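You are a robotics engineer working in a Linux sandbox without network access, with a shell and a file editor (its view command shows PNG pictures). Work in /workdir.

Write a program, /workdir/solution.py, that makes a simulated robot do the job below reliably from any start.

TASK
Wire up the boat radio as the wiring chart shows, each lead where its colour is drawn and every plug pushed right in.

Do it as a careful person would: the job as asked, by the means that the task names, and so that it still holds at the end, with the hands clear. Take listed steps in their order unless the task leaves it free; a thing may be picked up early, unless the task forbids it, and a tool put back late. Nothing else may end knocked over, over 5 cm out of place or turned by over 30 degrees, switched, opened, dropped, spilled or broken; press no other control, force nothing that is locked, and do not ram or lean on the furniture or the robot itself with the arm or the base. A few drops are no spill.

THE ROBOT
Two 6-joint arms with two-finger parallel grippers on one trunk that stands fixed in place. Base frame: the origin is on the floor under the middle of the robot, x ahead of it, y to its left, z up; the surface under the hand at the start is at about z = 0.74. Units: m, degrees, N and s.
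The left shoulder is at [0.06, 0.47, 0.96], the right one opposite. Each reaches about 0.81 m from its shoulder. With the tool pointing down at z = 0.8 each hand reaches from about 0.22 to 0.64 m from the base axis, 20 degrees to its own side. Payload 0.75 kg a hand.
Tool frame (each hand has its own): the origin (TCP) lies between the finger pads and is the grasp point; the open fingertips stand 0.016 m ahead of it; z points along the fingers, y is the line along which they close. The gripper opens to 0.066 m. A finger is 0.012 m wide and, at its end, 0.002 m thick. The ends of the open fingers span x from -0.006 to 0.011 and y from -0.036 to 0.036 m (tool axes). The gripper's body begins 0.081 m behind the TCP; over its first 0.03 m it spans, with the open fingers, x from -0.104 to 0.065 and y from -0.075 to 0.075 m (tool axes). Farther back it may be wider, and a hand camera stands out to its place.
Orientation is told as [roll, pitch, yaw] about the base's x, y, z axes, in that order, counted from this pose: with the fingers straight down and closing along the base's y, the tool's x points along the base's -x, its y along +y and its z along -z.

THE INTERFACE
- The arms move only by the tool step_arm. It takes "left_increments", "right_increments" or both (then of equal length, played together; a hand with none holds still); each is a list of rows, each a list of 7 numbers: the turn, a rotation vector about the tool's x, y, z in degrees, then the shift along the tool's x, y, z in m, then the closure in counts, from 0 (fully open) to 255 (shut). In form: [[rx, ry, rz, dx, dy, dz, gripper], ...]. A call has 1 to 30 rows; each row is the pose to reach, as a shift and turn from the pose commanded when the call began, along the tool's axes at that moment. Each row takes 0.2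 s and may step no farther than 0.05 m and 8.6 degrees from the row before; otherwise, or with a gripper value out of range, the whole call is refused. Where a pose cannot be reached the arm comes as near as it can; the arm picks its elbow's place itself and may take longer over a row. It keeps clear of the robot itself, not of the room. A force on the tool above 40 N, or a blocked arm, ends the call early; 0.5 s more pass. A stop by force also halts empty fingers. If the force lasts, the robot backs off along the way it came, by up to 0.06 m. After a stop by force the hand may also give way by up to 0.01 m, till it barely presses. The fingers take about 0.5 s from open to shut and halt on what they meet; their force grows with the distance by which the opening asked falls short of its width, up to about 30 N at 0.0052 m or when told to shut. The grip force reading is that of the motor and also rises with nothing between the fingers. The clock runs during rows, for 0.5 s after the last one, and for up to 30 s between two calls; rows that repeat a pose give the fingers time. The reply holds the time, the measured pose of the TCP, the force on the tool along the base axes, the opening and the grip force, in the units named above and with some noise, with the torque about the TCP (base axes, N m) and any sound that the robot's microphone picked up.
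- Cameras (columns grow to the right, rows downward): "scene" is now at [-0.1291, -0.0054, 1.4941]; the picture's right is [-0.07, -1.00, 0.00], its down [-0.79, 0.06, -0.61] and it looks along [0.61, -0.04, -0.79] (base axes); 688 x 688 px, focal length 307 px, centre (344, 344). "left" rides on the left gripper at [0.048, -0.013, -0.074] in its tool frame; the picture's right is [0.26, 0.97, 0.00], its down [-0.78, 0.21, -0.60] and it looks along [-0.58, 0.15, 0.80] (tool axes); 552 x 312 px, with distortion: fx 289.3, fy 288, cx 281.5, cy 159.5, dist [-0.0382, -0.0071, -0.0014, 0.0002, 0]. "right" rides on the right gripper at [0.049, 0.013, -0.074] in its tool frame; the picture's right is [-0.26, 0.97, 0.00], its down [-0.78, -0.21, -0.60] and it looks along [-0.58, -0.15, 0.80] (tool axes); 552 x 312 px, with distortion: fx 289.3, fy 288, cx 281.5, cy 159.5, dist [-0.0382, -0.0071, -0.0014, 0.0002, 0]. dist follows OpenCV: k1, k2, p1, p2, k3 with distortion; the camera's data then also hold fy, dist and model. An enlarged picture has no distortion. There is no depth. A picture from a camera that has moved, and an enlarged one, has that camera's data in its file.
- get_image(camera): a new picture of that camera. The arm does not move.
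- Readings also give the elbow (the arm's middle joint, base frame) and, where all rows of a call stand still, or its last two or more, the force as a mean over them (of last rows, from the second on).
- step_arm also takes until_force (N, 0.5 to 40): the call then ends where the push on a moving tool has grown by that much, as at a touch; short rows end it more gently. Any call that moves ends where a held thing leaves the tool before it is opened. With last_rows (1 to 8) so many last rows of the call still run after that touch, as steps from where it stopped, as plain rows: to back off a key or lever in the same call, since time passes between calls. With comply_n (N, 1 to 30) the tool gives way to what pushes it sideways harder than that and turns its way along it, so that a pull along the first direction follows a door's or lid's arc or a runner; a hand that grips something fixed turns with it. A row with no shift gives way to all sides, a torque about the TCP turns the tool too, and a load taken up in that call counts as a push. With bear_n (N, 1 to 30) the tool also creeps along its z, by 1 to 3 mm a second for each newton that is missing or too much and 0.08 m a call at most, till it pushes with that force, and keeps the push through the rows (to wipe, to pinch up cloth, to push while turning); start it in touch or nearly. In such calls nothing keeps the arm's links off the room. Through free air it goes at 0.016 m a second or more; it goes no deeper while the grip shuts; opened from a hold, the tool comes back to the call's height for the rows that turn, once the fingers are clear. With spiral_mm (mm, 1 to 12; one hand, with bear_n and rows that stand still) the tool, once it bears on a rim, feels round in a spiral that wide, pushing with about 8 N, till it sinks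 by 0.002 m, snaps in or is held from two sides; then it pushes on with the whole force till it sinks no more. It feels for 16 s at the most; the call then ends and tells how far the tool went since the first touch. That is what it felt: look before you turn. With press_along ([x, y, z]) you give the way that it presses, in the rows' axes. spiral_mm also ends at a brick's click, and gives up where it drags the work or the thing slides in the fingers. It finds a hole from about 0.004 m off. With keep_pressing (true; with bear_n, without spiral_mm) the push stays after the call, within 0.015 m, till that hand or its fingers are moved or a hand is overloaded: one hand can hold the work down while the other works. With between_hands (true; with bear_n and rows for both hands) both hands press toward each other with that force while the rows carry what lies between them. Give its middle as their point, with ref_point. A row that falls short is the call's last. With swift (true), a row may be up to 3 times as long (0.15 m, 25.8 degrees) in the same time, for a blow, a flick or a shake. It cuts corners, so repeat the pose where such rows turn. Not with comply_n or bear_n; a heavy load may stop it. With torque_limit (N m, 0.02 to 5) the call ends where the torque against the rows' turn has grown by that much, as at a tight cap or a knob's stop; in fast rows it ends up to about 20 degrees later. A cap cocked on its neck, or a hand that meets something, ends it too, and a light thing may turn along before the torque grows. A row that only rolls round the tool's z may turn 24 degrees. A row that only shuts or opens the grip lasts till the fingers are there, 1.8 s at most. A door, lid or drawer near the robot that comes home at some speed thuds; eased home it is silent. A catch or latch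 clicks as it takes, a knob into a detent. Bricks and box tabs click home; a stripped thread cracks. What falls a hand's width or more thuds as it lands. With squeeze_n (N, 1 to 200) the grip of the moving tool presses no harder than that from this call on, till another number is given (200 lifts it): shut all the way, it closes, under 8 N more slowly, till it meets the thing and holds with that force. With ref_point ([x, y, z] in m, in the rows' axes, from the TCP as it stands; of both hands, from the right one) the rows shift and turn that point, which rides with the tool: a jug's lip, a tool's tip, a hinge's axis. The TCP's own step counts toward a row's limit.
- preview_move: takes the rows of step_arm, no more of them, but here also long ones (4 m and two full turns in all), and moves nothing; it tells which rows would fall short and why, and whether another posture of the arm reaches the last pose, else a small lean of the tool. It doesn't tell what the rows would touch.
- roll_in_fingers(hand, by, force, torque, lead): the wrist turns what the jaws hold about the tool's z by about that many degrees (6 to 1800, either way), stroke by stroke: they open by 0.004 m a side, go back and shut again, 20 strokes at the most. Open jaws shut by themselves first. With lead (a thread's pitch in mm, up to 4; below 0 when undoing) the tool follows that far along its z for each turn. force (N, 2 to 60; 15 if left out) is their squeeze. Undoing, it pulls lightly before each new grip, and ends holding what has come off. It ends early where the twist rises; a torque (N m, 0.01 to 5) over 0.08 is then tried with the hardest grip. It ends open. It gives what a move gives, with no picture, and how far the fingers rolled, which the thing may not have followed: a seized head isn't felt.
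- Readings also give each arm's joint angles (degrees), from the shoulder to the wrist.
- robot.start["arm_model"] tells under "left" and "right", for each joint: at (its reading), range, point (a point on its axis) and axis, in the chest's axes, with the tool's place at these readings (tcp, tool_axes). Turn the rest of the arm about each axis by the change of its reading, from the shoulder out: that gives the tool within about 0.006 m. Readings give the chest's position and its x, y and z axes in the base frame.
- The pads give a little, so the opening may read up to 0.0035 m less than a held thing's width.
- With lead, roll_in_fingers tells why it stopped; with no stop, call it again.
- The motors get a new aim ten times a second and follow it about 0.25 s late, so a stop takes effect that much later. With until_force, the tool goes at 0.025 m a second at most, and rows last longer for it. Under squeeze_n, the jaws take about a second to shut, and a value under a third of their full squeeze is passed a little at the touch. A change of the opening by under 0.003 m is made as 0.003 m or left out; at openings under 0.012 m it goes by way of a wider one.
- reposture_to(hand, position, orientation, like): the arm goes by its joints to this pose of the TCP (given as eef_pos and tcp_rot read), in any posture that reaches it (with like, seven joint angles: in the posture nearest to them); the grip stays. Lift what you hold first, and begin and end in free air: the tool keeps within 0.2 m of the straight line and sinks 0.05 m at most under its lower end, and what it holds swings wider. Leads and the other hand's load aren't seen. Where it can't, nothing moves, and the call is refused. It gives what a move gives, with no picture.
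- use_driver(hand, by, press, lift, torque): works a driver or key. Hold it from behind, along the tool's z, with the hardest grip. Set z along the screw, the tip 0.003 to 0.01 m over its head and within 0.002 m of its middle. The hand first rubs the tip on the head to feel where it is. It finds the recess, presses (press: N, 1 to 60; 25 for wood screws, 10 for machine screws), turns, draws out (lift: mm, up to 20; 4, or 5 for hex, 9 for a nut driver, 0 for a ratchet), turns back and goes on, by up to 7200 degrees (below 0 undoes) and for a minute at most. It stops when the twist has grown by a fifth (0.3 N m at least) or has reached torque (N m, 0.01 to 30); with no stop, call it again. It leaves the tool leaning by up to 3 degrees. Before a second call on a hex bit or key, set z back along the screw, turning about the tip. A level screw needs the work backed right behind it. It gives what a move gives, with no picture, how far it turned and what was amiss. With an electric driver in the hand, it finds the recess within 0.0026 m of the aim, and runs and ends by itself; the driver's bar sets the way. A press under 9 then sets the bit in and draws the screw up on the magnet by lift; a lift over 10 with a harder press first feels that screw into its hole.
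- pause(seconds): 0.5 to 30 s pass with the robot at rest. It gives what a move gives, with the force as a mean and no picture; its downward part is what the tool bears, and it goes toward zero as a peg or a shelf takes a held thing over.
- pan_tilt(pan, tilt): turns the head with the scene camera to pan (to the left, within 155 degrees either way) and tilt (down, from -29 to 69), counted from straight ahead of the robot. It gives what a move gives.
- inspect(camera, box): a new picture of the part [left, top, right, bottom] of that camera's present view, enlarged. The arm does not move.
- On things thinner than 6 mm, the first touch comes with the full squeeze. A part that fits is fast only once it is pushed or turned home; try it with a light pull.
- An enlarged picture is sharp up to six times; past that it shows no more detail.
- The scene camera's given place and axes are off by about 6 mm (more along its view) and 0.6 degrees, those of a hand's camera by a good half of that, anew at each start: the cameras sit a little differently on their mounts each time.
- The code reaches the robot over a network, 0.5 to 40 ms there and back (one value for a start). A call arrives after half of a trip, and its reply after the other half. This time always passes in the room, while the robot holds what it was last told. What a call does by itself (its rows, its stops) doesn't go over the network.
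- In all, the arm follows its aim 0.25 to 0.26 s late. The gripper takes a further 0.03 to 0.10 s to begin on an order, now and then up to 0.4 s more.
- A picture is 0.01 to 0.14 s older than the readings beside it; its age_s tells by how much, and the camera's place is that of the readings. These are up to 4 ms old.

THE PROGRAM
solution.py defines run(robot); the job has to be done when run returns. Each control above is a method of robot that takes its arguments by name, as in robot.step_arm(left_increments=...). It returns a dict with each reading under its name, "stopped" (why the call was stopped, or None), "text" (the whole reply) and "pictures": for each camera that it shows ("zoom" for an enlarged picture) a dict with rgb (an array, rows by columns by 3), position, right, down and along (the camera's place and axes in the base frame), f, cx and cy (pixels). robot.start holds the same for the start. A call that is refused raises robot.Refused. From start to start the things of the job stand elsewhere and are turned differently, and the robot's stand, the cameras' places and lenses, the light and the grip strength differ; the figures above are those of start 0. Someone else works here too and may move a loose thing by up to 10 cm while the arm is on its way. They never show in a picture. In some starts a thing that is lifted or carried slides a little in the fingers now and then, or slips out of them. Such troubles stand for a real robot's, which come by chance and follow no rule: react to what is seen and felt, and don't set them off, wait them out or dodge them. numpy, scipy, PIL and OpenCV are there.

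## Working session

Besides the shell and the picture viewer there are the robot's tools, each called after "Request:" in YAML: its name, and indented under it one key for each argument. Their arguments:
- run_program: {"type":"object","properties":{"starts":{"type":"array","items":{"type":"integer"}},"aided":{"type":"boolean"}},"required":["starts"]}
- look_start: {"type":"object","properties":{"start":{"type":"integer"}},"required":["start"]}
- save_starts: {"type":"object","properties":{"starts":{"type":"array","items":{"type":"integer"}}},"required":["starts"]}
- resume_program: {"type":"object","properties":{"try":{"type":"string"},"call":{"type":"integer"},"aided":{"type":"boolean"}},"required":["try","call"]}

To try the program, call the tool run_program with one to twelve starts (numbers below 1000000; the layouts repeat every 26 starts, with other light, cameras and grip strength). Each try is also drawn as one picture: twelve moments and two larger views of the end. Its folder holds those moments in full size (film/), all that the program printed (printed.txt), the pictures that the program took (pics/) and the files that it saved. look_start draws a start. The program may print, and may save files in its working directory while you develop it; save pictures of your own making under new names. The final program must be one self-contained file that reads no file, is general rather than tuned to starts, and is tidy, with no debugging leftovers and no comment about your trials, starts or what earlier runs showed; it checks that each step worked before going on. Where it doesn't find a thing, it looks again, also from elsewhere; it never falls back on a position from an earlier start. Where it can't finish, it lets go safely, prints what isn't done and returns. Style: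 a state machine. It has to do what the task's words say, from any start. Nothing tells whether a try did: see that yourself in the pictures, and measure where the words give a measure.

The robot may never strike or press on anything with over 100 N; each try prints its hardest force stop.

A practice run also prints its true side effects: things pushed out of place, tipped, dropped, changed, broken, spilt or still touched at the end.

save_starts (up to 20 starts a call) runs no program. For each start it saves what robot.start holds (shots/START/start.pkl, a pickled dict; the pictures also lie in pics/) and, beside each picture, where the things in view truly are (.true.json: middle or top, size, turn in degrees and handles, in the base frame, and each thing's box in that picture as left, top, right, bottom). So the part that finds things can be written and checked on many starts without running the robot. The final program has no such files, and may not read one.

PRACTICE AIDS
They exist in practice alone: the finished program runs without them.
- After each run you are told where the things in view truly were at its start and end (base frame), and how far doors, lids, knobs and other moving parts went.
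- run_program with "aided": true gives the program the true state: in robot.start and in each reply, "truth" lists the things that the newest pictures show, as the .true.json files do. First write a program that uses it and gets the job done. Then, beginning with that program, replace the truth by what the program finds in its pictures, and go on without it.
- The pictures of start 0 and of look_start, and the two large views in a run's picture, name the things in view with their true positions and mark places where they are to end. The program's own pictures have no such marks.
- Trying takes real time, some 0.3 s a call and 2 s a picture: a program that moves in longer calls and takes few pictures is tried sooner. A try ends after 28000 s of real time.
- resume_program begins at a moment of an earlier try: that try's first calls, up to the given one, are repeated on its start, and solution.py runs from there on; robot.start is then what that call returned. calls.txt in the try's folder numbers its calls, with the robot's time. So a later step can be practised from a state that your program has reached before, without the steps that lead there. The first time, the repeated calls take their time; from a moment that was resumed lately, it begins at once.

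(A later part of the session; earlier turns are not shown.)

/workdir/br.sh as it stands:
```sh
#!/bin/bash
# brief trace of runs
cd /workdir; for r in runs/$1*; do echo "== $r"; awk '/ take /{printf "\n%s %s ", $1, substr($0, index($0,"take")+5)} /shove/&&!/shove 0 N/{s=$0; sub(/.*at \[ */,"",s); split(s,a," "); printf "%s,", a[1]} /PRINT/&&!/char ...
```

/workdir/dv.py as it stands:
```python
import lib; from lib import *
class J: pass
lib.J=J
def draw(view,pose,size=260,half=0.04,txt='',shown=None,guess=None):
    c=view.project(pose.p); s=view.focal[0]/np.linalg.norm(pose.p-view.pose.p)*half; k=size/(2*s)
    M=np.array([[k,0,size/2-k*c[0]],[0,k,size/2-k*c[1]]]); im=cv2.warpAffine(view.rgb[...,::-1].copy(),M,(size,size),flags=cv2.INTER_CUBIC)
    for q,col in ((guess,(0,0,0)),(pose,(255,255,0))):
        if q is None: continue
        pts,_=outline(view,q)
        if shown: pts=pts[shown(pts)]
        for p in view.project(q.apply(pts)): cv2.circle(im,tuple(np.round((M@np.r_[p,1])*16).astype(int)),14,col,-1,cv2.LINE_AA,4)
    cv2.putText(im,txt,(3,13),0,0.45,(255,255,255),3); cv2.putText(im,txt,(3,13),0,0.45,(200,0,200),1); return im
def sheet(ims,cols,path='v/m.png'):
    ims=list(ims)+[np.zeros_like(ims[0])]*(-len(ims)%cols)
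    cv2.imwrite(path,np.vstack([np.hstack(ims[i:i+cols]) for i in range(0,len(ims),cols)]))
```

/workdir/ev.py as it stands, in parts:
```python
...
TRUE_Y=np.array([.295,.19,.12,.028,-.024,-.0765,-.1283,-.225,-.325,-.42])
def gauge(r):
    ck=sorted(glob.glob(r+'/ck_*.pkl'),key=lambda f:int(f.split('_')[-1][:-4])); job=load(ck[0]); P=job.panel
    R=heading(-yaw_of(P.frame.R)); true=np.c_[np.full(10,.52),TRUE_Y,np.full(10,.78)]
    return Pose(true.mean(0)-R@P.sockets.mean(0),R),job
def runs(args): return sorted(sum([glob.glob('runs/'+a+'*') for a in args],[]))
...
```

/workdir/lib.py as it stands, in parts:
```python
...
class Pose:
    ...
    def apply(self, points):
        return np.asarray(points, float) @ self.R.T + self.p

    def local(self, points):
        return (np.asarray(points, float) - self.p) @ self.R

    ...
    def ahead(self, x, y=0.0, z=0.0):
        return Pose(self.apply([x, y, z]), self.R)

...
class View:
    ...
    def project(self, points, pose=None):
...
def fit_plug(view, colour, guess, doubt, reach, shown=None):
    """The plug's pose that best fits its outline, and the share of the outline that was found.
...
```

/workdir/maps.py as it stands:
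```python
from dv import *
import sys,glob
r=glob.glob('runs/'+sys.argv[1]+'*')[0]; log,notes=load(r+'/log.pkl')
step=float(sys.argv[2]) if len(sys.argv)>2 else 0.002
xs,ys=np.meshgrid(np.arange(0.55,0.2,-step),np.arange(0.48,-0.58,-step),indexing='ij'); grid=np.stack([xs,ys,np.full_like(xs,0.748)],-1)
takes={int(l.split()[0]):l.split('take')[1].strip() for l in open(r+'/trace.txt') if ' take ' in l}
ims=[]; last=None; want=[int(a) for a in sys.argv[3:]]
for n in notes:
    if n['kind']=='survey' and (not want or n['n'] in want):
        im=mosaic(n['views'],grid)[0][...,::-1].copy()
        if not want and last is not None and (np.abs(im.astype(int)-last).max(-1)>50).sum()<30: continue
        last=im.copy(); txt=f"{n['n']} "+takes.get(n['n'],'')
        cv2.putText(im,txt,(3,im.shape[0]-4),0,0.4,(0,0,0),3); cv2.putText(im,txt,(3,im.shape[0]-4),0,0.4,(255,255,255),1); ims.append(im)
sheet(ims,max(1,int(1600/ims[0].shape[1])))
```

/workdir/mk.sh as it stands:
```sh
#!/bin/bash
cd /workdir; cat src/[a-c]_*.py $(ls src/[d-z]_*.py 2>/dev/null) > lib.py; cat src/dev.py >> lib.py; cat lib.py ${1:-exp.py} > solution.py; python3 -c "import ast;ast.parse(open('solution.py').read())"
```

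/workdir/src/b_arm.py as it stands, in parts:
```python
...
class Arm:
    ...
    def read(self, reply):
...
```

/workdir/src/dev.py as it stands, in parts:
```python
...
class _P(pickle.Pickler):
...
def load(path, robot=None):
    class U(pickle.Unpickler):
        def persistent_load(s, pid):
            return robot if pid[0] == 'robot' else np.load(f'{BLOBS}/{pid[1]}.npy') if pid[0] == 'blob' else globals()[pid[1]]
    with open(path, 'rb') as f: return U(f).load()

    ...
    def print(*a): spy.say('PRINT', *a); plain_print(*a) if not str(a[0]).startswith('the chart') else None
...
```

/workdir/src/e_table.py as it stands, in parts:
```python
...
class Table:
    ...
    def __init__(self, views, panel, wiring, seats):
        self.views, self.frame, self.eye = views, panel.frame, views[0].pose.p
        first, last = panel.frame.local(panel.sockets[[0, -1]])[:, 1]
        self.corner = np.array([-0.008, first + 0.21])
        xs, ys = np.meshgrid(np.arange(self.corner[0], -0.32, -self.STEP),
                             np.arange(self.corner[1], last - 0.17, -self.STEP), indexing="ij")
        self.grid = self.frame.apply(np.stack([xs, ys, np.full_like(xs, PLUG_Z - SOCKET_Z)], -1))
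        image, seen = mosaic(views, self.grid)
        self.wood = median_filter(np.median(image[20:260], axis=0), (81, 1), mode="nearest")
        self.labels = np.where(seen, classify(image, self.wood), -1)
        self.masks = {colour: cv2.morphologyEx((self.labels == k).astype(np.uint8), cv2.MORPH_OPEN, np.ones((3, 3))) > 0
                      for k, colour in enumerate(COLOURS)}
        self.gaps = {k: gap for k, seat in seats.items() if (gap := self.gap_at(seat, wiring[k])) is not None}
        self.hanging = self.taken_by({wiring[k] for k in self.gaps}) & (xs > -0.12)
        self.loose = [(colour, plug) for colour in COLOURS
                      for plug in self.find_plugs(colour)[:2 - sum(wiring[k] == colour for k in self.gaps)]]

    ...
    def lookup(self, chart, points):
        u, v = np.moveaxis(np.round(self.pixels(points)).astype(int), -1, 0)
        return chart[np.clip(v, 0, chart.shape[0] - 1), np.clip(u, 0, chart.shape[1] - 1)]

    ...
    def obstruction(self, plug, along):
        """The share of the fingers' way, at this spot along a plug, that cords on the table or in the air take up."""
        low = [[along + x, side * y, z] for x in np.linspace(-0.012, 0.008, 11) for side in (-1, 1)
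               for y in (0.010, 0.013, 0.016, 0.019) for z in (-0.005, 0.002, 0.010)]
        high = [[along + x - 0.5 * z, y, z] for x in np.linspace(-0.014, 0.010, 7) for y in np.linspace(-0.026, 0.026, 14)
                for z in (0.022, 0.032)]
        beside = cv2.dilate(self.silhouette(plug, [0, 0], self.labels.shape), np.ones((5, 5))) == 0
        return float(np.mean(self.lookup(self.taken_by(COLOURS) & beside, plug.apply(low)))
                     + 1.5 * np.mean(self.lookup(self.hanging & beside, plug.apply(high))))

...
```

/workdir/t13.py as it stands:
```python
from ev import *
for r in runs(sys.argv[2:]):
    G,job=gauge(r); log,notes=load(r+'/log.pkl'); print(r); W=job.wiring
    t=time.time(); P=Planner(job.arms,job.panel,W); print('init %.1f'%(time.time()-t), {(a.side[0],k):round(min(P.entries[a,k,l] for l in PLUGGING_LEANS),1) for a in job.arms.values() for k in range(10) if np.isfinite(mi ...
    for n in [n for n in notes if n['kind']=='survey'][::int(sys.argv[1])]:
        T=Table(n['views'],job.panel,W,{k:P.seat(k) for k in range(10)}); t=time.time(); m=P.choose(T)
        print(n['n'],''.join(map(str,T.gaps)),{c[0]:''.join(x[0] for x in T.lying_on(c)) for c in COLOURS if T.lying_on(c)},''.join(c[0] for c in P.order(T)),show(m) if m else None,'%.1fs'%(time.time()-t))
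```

```bash
cd /workdir && python3 - <<'E'
p='src/e_table.py'; s=open(p).read()
s=s.replace('''        self.hanging = self.taken_by''','''        self.stiff = np.reshape([seats[k].apply([[x, 0, 0] for x in (-0.035, -0.025, -0.015, 0)]) for k in self.gaps], (-1, 3))
        self.hanging = self.taken_by''')
s=s.replace('''        high = [[along + x - 0.5 * z, y, z] for x in np.linspace(-0.014, 0.010, 7) for y in np.linspace(-0.026, 0.026, 14)
                for z in (0.022, 0.032)]
''','''        high = [[along + x, y, z] for x in np.linspace(-0.03, 0.01, 9) for y in np.linspace(-0.026, 0.026, 14) for z in (0.022, 0.032)]
        seated = (np.abs(plug.local(self.stiff)[:, :2] - [along - 0.012, 0]) < [0.028, 0.036]).all(1)
''')
s=s.replace("+ 1.5 * np.mean(self.lookup(self.hanging & beside, plug.apply(high))))","+ 1.5 * np.mean(self.lookup(self.hanging & beside, plug.apply(high))) + 0.12 * seated.sum())")
open(p,'w').write(s)
E
./mk.sh; python3 t13.py 5 021_start3
```

```text
runs/021_start3
init 0.1 {('l', 0): 0.2, ('l', 1): 0.0, ('l', 2): 0.0, ('l', 3): 0.0, ('l', 4): 0.4, ('r', 3): 0.5, ('r', 4): 0.0, ('r', 5): 0.0, ('r', 6): 0.0, ('r', 7): 0.0, ('r', 8): 0.2, ('r', 9): 1.0}
43  {'y': 'b', 'r': 'g'} bygrw 2.7 blue [ 0.394 -0.154] yaw3 right lean30 land0.0 -> S9 tail[ 0.29 -0.25] 0.5s
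154 23 {'w': 'b'} ygbw 5.3 yellow [ 0.468 -0.114] yaw-10 right lean20 land0.0 -> [0.39 0.08] yaw55 tail[ 0.33 -0.2 ] 3.7s
300 01234 {'g': 'r', 'w': 'b'} gbw 4.9 green [ 0.475 -0.046] yaw-14 right lean30 land-0.024 -> S7 0.3s
374 01234 {'g': 'r', 'w': 'b'} gbw 6.4 green [ 0.479 -0.039] yaw-14 right lean30 land-0.024 -> S7 0.2s
```

Request:
run_program:
  starts: [1,3]
  aided: true

```text
start 1: the program ran to its end; ended at 628 s after 398 calls; force stops 0; side effects: none; picture: runs/025_start1/film.png
truly, at the start (base frame, m): yellow radio lead middle [0.3, -0.035, 0.744]; yellow radio plug middle [0.418, -0.021, 0.748], turned -107.0 degrees; yellow radio plug middle [0.391, -0.113, 0.748], turned -106.0 degrees; red radio lead middle [0.284, 0.052, 0.743]; red radio plug middle [0.402, 0.032, 0.748], turned -123.0 degrees; red radio plug middle [0.35, -0.048, 0.748], turned -123.0 degrees; green radio lead middle [0.352, 0.154, 0.743]; green radio plug middle [0.435, 0.241, 0.748], turned -67.0 degrees; green radio plug middle [0.472, 0.152, 0.748], turned -67.0 degrees; white radio lead middle [0.247, -0.364, 0.743]; white radio plug middle [0.356, -0.314, 0.748], turned -89.0 degrees; white radio plug middle [0.358, -0.41, 0.748], turned -89.0 degrees; blue radio lead middle [0.331, -0.152, 0.743]; blue radio plug middle [0.453, -0.164, 0.748], turned -121.0 degrees; blue radio plug middle [0.403, -0.246, 0.748], turned -121.0 degrees
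truly, at the end (base frame, m): yellow radio lead middle [0.398, 0.248, 0.771]; yellow radio plug middle [0.505, 0.19, 0.78], turned -90.0 degrees; yellow radio plug middle [0.505, 0.295, 0.78], turned 90.0 degrees; red radio lead middle [0.397, 0.075, 0.76]; red radio plug middle [0.505, 0.12, 0.78], turned -90.0 degrees; red radio plug middle [0.505, 0.028, 0.78], turned -90.0 degrees; green radio lead middle [0.406, -0.122, 0.759]; green radio plug middle [0.505, -0.024, 0.78], turned -90.0 degrees; green radio plug middle [0.505, -0.225, 0.78], turned -90.0 degrees; white radio lead middle [0.416, -0.2, 0.759]; white radio plug middle [0.505, -0.076, 0.78], turned -90.0 degrees; white radio plug middle [0.505, -0.325, 0.78], turned -90.0 degrees; blue radio lead middle [0.428, -0.274, 0.765]; blue radio plug middle [0.505, -0.128, 0.78], turned -90.0 degrees; blue radio plug middle [0.505, -0.42, 0.78], turned -90.0 degrees
done: all ten plugs are right in

start 3: the program ran to its end; ended at 875 s after 564 calls; force stops 0; side effects: none; picture: runs/025_start3/film.png
truly, at the start (base frame, m): yellow radio lead middle [0.353, -0.145, 0.743]; yellow radio plug middle [0.47, -0.118, 0.748], turned -100.0 degrees; yellow radio plug middle [0.452, -0.213, 0.748], turned -101.0 degrees; red radio lead middle [0.285, 0.147, 0.743]; red radio plug middle [0.397, 0.189, 0.748], turned -92.0 degrees; red radio plug middle [0.392, 0.093, 0.748], turned -93.0 degrees; green radio lead middle [0.273, 0.188, 0.744]; green radio plug middle [0.382, 0.236, 0.748], turned -89.0 degrees; green radio plug middle [0.384, 0.14, 0.748], turned -91.0 degrees; white radio lead middle [0.346, -0.371, 0.743]; white radio plug middle [0.465, -0.385, 0.748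], turned -120.0 degrees; white radio plug middle [0.417, -0.468, 0.748], turned -120.0 degrees; blue radio lead middle [0.286, -0.209, 0.744]; blue radio plug middle [0.394, -0.157, 0.748], turned -87.0 degrees; blue radio plug middle [0.396, -0.254, 0.748], turned -87.0 degrees
truly, at the end (base frame, m): yellow radio lead middle [0.398, 0.247, 0.77]; yellow radio plug middle [0.505, 0.19, 0.78], turned -90.0 degrees; yellow radio plug middle [0.505, 0.295, 0.78], turned 90.0 degrees; red radio lead middle [0.397, 0.079, 0.77]; red radio plug middle [0.505, 0.028, 0.78], turned -89.0 degrees; red radio plug middle [0.505, 0.12, 0.78], turned 90.0 degrees; green radio lead middle [0.404, -0.124, 0.77]; green radio plug middle [0.505, -0.024, 0.78], turned -106.0 degrees; green radio plug middle [0.505, -0.225, 0.78], turned -90.0 degrees; white radio lead middle [0.415, -0.204, 0.765]; white radio plug middle [0.505, -0.325, 0.78], turned 90.0 degrees; white radio plug middle [0.505, -0.076, 0.78], turned -90.0 degrees; blue radio lead middle [0.475, -0.267, 0.787]; blue radio plug middle [0.504, -0.419, 0.78], turned -93.0 degrees; blue radio plug middle [0.505, -0.128, 0.78], turned 90.0 degrees
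```

```bash
cd /workdir && ./br.sh 025 && python3 maps.py 025_start3
```

```text
== runs/025_start1

42 0.3 yellow [ 0.421 -0.018] yaw-17 left lean30 -> S1 tail[0.35 0.43] 5.5,10.,12.,16.4,
77 0.4 yellow [0.336 0.414] yaw72 left lean25 -> S0 5.5,10.1,12.,15.1, T: y0(180,0) y0
108 0.9 red [ 0.353 -0.045] yaw-33 left lean30 -> S3 tail[0.37 0.35] 8.1,12.7,13.4, T: y0(180,0) y0 r0
141 1.3 red [0.348 0.291] yaw68 left lean25 land-0.016 -> S2 8.2,11.4,12.3,14.1, T: y0(180,0) y0 r0 r0
173 1.8 white [ 0.361 -0.311] yaw1 right lean25 -> S5 tail[ 0.41 -0.35] 4.9,9.1,9.6, T: y0(180,0) y0 r0 r0 w0
207 0.2 white [ 0.425 -0.337] yaw-59 right lean30 -> S8 5.6,9.9,11.4,14.9, T: y0(180,0) y0 r0 r0 w0 w0
236 1.0 blue [ 0.457 -0.161] yaw-30 right lean30 -> S6 tail[ 0.42 -0.4 ] 6.7,10.7,11.5, T: y0(180,0) y0 r0 r0 w0 b0 w0
269 1.0 blue [ 0.42 -0.392] yaw-64 right lean30 -> S9 0.4,5.,7.7,9.5,11.5,14.1, T: y0(180,0) y0 r0 r0 w0 b0 w0 b0
305 5.2 green [0.437 0.243] yaw27 left lean20 land0.008 -> [ 0.33 -0.1 ] yaw-55 tail[0.33 0.18] 
330 2.0 green [ 0.327 -0.082] yaw-95 right lean30 -> S4 tail[ 0.33 -0.27] 4.4,7.1,10.2,10.4, T: y0(180,0) y0 r0 r0 g0 w0 b0 w0 b0
367 0.0 green [ 0.346 -0.201] yaw-48 right lean30 -> S7 6.6,10.8,11.8,13.9, T: y0(180,0) y0 r0 r0 g0 w0 b0 g0 w0 b0 !!done: all ten plugs are right in
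 gaps 0:0.9 1:1.5 2:-0.2 3:-0.3 4:-0.4 5:-0.4 6:-0.1 7:-0.7 8:-0.9 9:-0.8 loose cpu 1.2
 y0(180,0) y0 r0 r0 g0 w0 b0 g0 w0 b0
== runs/025_start3

42 2.7 blue [ 0.394 -0.153] yaw3 right lean30 -> S9 tail[ 0.29 -0.25] 5.9,9.6,11.5,15.3,
76 0.3 blue [ 0.271 -0.24 ] yaw95 right lean25 -> S6 5.2,7.2,10.4,12.5,12.5, T: b0(180,0) b0
108 1.0 white [ 0.422 -0.464] yaw-29 right lean30 -> S5 tail[ 0.39 -0.35] 5.5,10.4,10.9, T: w0 b0(180,0) b0
142 0.4 white [ 0.367 -0.323] yaw-65 right lean30 -> S8 5.5,9.5,11.5,14.6, T: w0 b0(181,0) w0(180,0) b0
173 6.8 yellow [ 0.453 -0.207] yaw-15 right lean20 land0.016 -> [0.33 0.03] yaw55 tail[ 0.33 -0.27] T: w0 b1(184,-1) w0(180,0) b1(-3,0)
196 5.5 yellow [ 0.438 -0.242] yaw-21 right lean20 -> [0.33 0.03] yaw55 tail[ 0.33 -0.3 ] T: w0 b1(183,-1) w0(180,0) b1(-3,0)
219 3.8 green [0.375 0.24 ] yaw3 left lean20 -> [ 0.37 -0.05] yaw-55 tail[0.34 0.28] 
243 1.4 green [ 0.373 -0.04 ] yaw-64 right lean25 -> S4 tail[ 0.39 -0.35] 6.5,10.6,12.6,12.9, T: g0(-5,0) w0 b1(183,-1) w0(180,0) b1(-3,1)
276 1.2 green [ 0.369 -0.29 ] yaw-72 right lean30 -> S7 5.1,8.,11.3,13.5,16.2, T: g0(3,0) w0 b1(181,1) g0 w0(180,0) b1(-4,1)
308 0.0 red [0.393 0.191] yaw7 left lean30 -> S3 tail[0.4 0.3] 5.6,8.,8.5, T: r0 g0(3,0) w0 b1(181,1) g0 w0(180,0) b1(-4,1)
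340 0.1 red [0.372 0.286] yaw62 left lean30 -> S2 8.3,9.1,11.1,13.2,16.2, T: r0(180,0) r0 g0(3,0) w0 b1(181,1) g0 w0(180,0) b1(-4,1)
368 0.4 yellow [0.32 0.029] yaw37 left lean30 -> S1 tail[0.36 0.43] 5.4,9.3,11.1,16.1, T: y0 r0(180,0) r0 g0(3,0) w0 b1(181,1) g0 w0(180,0) b1(-4,1)
400 0.6 yellow [0.339 0.389] yaw84 left lean25 -> S0 7.1,11.,13.2,17.1, T: y0(180,0) y0 r0(180,0) r0 g0(3,0) w0 b1(181,1) g0 w0(180,0) b1(-4,1)
431 -0.0 red [0.5 0.034] yaw1 left lean30 -> S3 RESEAT 10.5,10.9,
449 -0.1 yellow [0.496 0.301] yaw1 left lean25 -> S0 RESEAT 10.8,12.9,18.4,
469 -0.0 green [ 0.501 -0.018] yaw1 right lean30 -> S4 RESEAT 9.9,10.1, T: y0(180,0) y0 r0(180,0) r0 g0(-45,0) w0 b1(181,1) g0 w0(180,0) b1(-4,1)
489 -0.1 yellow [0.496 0.301] yaw1 left lean25 -> S0 RESEAT 11.1,12.9,17.6,
507 -0.1 blue [ 0.503 -0.122] yaw1 right lean30 -> S6 RESEAT 10.4,11.2,14., T: y0(180,0) y0 r0(180,0) r0 g0(-45,0) w0 b0(180,0) g0 w0(180,0) b1(-3,1)
525 -0.1 white [ 0.507 -0.319] yaw1 right lean25 -> S8 RESEAT 11.5,12.6,15.8, T: y0(180,0) y0 r0(180,0) r0 g0(-16,0) w0 b0(180,0) g0 w0(180,0) b1(-3,1)
543 -0.1 yellow [0.495 0.301] yaw1 left lean25 -> S0 RESEAT 10.3,12.3,17.,
 gaps 0:0.8 1:0.8 2:-0.4 3:0.4 4:-0.4 5:-0.6 6:-0.6 7:-0.3 8:-1.7 9:-0.9 loose cpu 1.0
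 y0(180,0) y0 r0(180,0) r0 g0(-16,0) w0 b0(180,0) g0 w0(180,0) b1(-3,1)
```

View /workdir/v/m.png

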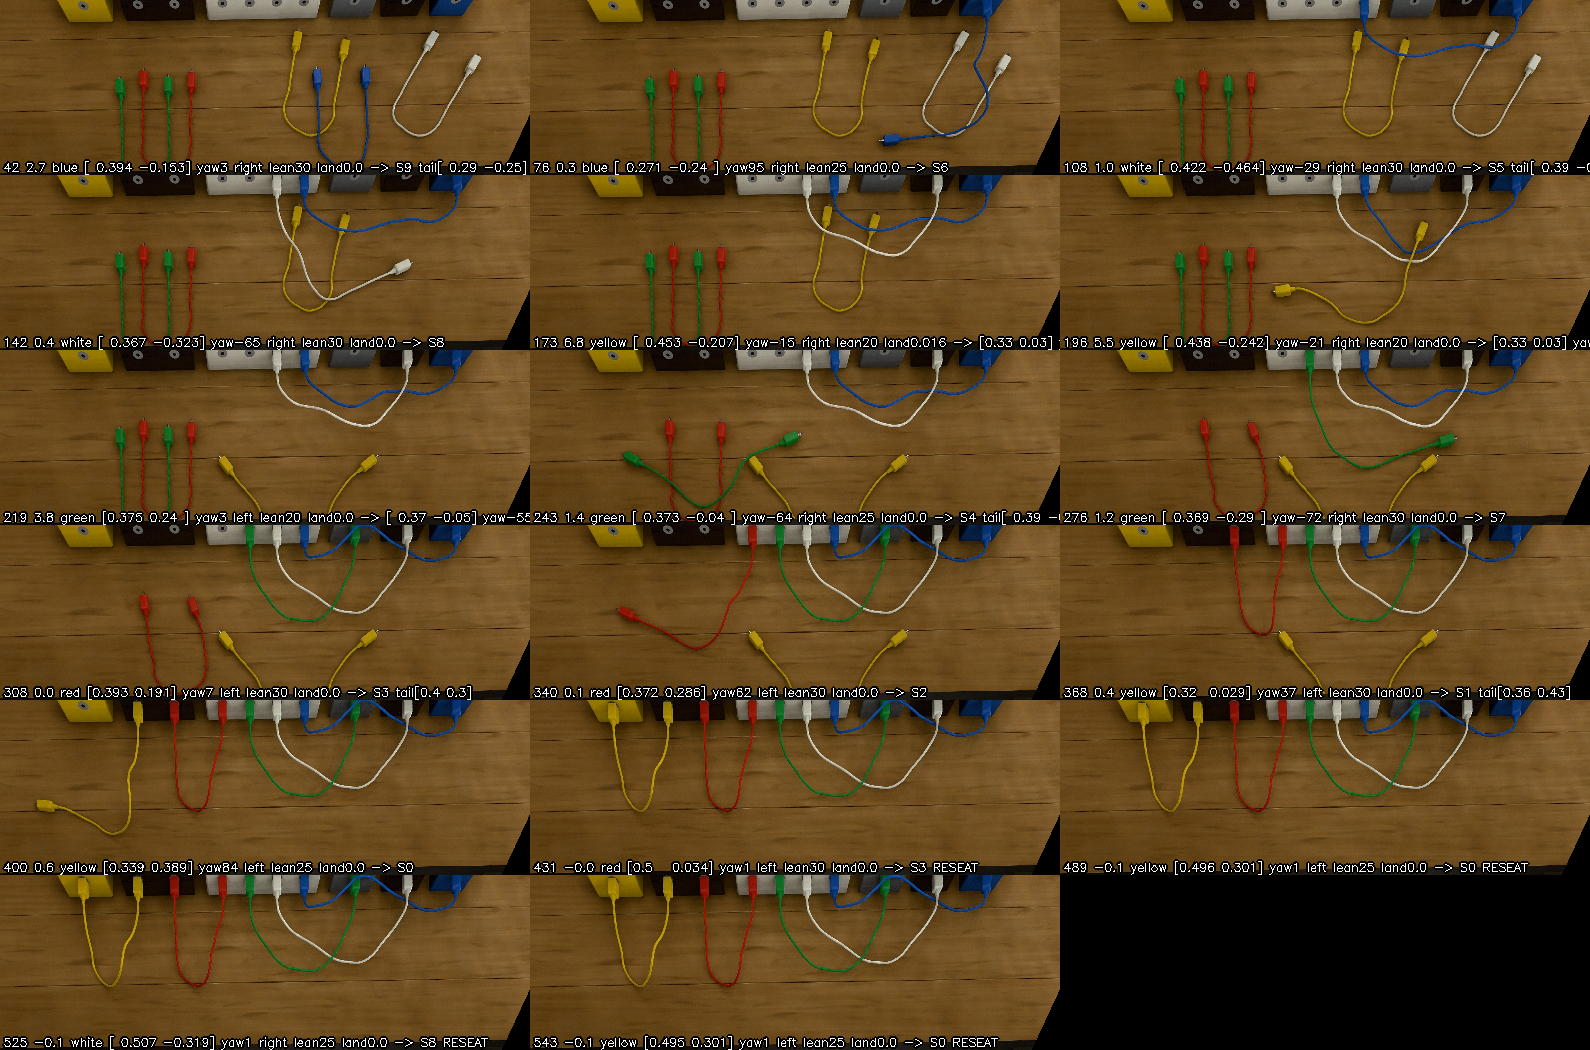

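```bash
cd /workdir && grep -h gaps runs/025_start3/trace.txt | cut -c1-110; grep -h gaps runs/025_start1/trace.txt | cut -c1-110; grep -h SOUND runs/*/trace.txt | head; cat > t12.py <<'E'
from ev import *
r=runs([sys.argv[1]])[0]; G,job=gauge(r); log,notes=load(r+'/log.pkl'); P=job.planner; ims=[]
for n in notes:
    if n['kind']=='survey' and str(n['n']) in sys.argv[2:]:
        for k in range(10):
            seat=P.seat(k); v=min(n['views'],key=lambda v:np.abs(v.project(seat.p)-344).max())
            plug,sh=fit_plug(v,job.wiring[k],seat,[0.003,0.0005,0.0004,8,1.5,1.5],0.005)
            ims.append(draw(v,plug,size=160,half=0.025,txt='%d %.2f %.1f'%(k,sh,-1000*seat.local(plug.p)[0])))
sheet(ims,10)
E
python3 t12.py 025_start3 173 196 308 431 469 489 563
```

```text
  42   52.1   gaps  loose yyrrggwwbb cpu 1.1
  76  107.9   gaps 9:-1.7 loose yyrrggwwb cpu 1.2
 108  159.6   gaps 6:-0.6 9:-1.7 loose yyrrggww cpu 1.0
 142  215.1   gaps 5:-0.8 6:-0.5 9:-1.7 loose yyrrggw cpu 1.1
 173  260.6   gaps 5:-0.7 6:-0.4 8:-2.1 9:-1.6 loose yyrrgg cpu 1.1
 196  300.8   gaps 5:-0.7 6:0.2 8:-2.2 9:-1.1 loose yyrrgg cpu 1.0
 219  343.6   gaps 5:-0.7 6:0.2 8:-2.2 9:-1.0 loose yyrrgg cpu 1.0
 243  383.7   gaps 5:-0.7 6:0.1 8:-2.1 9:-1.1 loose yyrrgg cpu 1.0
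 276  441.8   gaps 4:-0.6 5:-0.7 6:0.2 8:-2.2 9:-1.1 loose yyrrg cpu 1.0
 308  490.0   gaps 4:-0.7 5:-0.8 6:0.5 8:-2.2 9:-1.1 loose yyrr cpu 1.0
 340  542.2   gaps 3:-0.5 4:-0.4 5:-0.7 6:0.6 8:-2.0 9:-1.0 loose yyr cpu 1.1
 368  585.3   gaps 2:-0.7 3:0.3 4:-0.6 5:-0.7 6:0.6 8:-2.2 9:-1.1 loose yy cpu 1.1
 400  640.5   gaps 1:0.7 2:-0.4 3:0.2 4:-0.3 5:-0.6 6:0.7 8:-1.9 9:-1.0 loose y cpu 1.0
 431  686.1   gaps 0:0.8 1:0.7 2:-0.5 3:0.3 4:-0.5 5:-0.6 6:0.6 8:-2.1 9:-1.0 loose  cpu 1.0
 449  712.4   gaps 0:-0.5 1:0.7 2:-0.4 3:0.3 4:-0.4 5:-0.6 6:0.6 8:-1.7 9:-1.1 loose  cpu 0.9
 469  739.9   gaps 0:0.9 1:0.8 2:-0.4 3:-0.3 4:0.3 5:-0.6 6:0.7 8:-1.9 9:-1.0 loose  cpu 1.0
 489  769.6   gaps 0:-0.6 1:-0.3 2:-0.5 3:0.3 4:-0.5 5:-0.6 6:0.5 8:-2.1 9:-1.0 loose  cpu 0.9
 507  794.9   gaps 0:-0.5 1:0.8 2:-0.5 3:0.4 4:-0.5 5:-0.6 6:0.6 8:-2.1 9:-1.1 loose  cpu 0.9
 525  821.4   gaps 0:-0.4 1:0.7 2:-0.7 3:-0.2 4:-0.4 5:-0.6 6:-0.7 8:-2.2 9:-1.1 loose  cpu 0.9
 543  846.4   gaps 0:0.8 1:-0.2 2:-0.5 3:0.3 4:-0.7 5:-0.6 6:-0.6 7:-0.4 8:-1.7 9:-1.0 loose  cpu 0.9
 564  875.1   gaps 0:0.8 1:0.8 2:-0.4 3:0.4 4:-0.4 5:-0.6 6:-0.6 7:-0.3 8:-1.7 9:-0.9 loose  cpu 1.0
  42   53.1   gaps  loose yyrrggwwbb cpu 1.1
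  77  113.9   gaps 1:1.4 loose yrrggwwbb cpu 1.3
 108  160.1   gaps 0:1.0 1:1.4 loose rrggwwbb cpu 1.2
 141  217.8   gaps 0:1.1 1:1.3 3:-0.6 loose rggwwbb cpu 1.3
 173  266.5   gaps 0:1.0 1:1.3 2:0.3 3:-0.2 loose ggwwbb cpu 1.2
 207  322.4   gaps 0:1.1 1:1.2 2:0.5 3:-0.3 5:-0.4 loose ggwbb cpu 1.3
 236  366.2   gaps 0:0.9 1:1.3 2:0.2 3:-0.3 5:-0.5 8:-0.7 loose ggbb cpu 1.2
 269  421.4   gaps 0:0.9 1:1.3 2:-0.3 3:0.2 5:-0.4 6:-0.5 8:-0.9 loose ggb cpu 1.1
 305  476.3   gaps 0:1.1 1:1.2 2:0.4 3:-0.5 5:-0.4 6:-0.3 8:-0.9 9:-0.8 loose gg cpu 1.2
 330  517.4   gaps 0:0.8 1:1.3 2:0.5 3:0.2 5:-0.4 6:-0.3 8:-0.9 9:-0.7 loose gg cpu 1.1
 367  582.1   gaps 0:0.8 1:1.3 2:0.4 3:0.2 4:-0.4 5:-0.4 6:-0.4 8:-0.9 9:-0.9 loose g cpu 1.1
 398  627.8   gaps 0:0.9 1:1.5 2:-0.2 3:-0.3 4:-0.4 5:-0.4 6:-0.1 7:-0.7 8:-0.9 9:-0.8 loose  cpu 1.2
```

View /workdir/v/m.png

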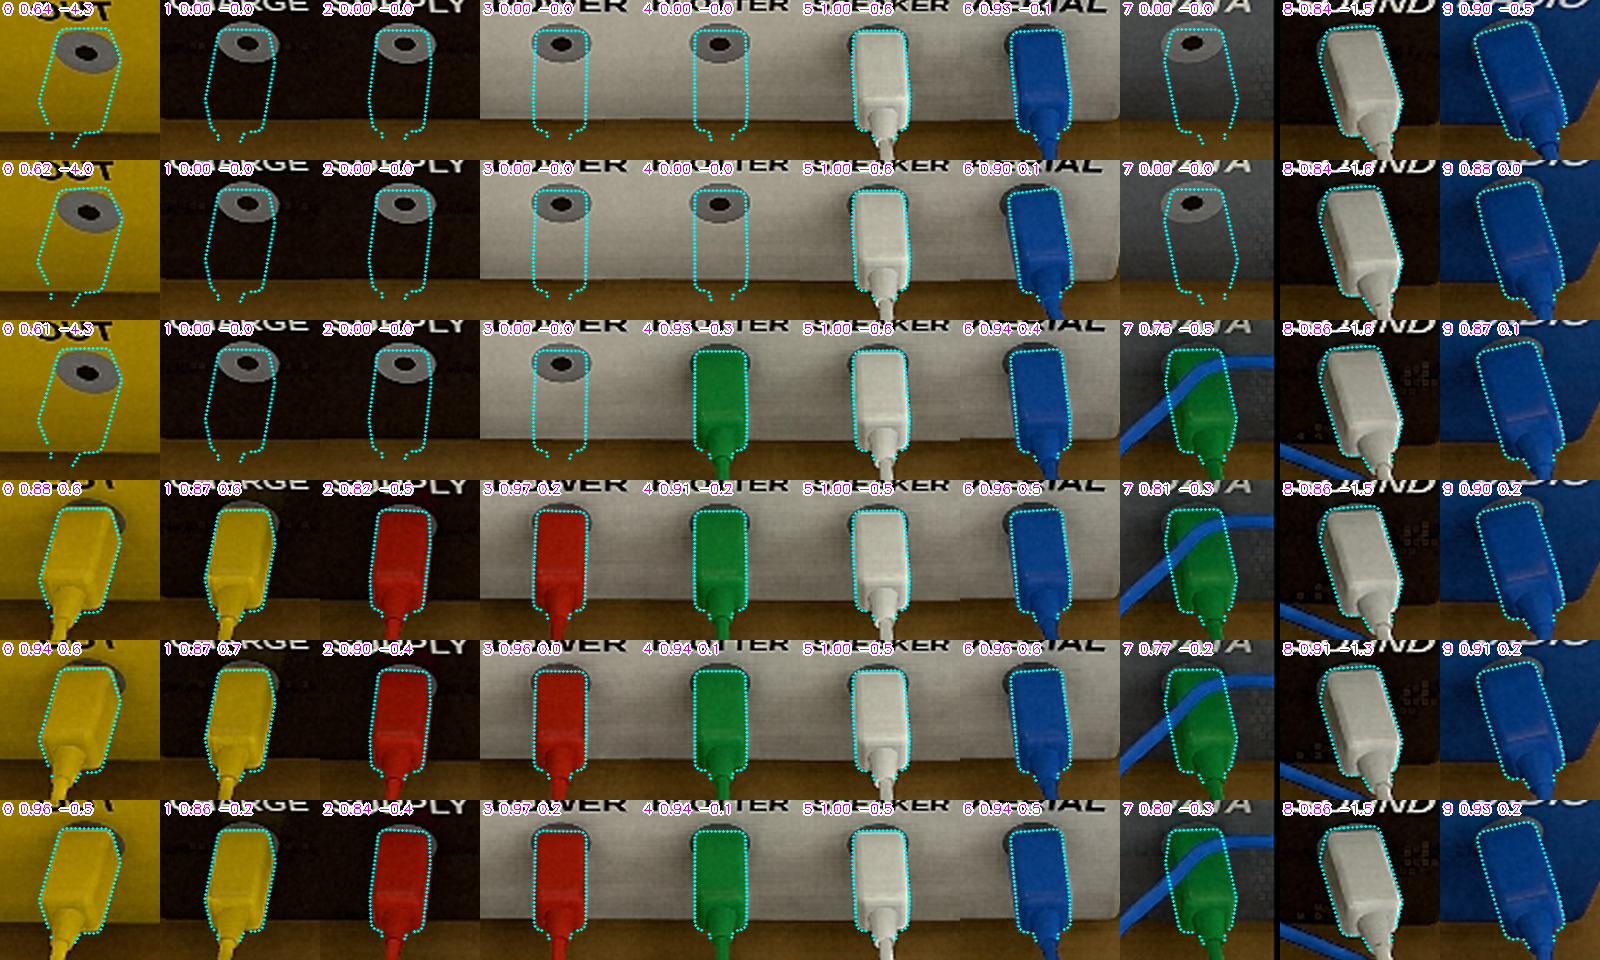

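```bash
cd /workdir && cat > t18.py <<'E'
from ev import *
from collections import defaultdict
D=defaultdict(list)
for r in runs(sys.argv[1:]):
    G,job=gauge(r); log,notes=load(r+'/log.pkl'); P=job.planner
    ns=[n for n in notes if n['kind']=='survey']
    for n in ns[-1:]:
        for k in range(10):
            t=[t for t in n['truth'] if t['name'].endswith('plug') and t['centre'][2]>0.77 and abs(t['centre'][1]-TRUE_Y[k])<0.01]
            if not t: continue
            seat=P.seat(k); v=min(n['views'],key=lambda v:np.abs(v.project(seat.p)-344).max())
            plug,sh=fit_plug(v,job.wiring[k],seat,[0.003,0.0005,0.0004,8,1.5,1.5],0.005)
            home,out,seen=(v.project(p.apply([[0.015,0,0.008],[-0.015,0,0]])) for p in (seat,seat.ahead(-0.001),plug))
            g=((seen-home)*(out-home)).sum(1)/((out-home)**2).sum(1)
            D[k].append('%4.1f/%4.1f(%d)'%(*g,505-round(t[0]['centre'][0]*1000)))
for k in range(10): print(k,' '.join(D[k]))
E
python3 t18.py 020 021 025
```

```text
0  0.6/ 0.8(1)  0.4/ 0.1(1)  0.7/ 0.9(0)  0.8/-0.2(0)
1  0.9/ 0.2(0)  2.1/ 1.1(1)  1.6/ 0.8(2)  0.6/ 0.5(1)  1.5/ 1.3(0)  0.8/ 0.3(0)
2  0.5/ 0.1(0)  0.5/ 0.3(0) -0.5/-0.5(0)  0.2/-0.2(0) -0.4/-0.4(0)
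3  0.4/ 0.0(0)  0.1/-0.6(0)  0.9/ 0.5(0)  0.4/-0.2(0)  0.2/-0.3(0)  0.4/-0.2(0)
4 -0.1/-0.5(0)  0.8/ 0.3(0)  1.2/ 0.5(1)  1.2/ 1.4(1)  0.0/-0.4(0)  0.2/-0.4(0)
5 -0.4/-0.5(0) -0.4/-0.3(0)  1.2/ 1.6(1) -0.4/-0.3(0) -0.4/-0.6(0)
6 -0.3/-0.3(0)  0.1/-0.2(0)  0.2/-0.1(0)  0.1/-0.1(0) -0.5/-0.6(0)
7  0.4/-0.9(0) -0.0/-0.7(0)  0.1/-0.3(0)
8 -1.4/-0.3(0) -0.8/-0.7(0) -1.5/-0.6(1) -0.9/-0.1(0) -1.7/-0.9(0)
9 -1.2/-0.5(0) -0.7/-0.4(0) -1.0/-0.2(0) -0.8/-0.3(0) -0.9/-0.1(1)
```

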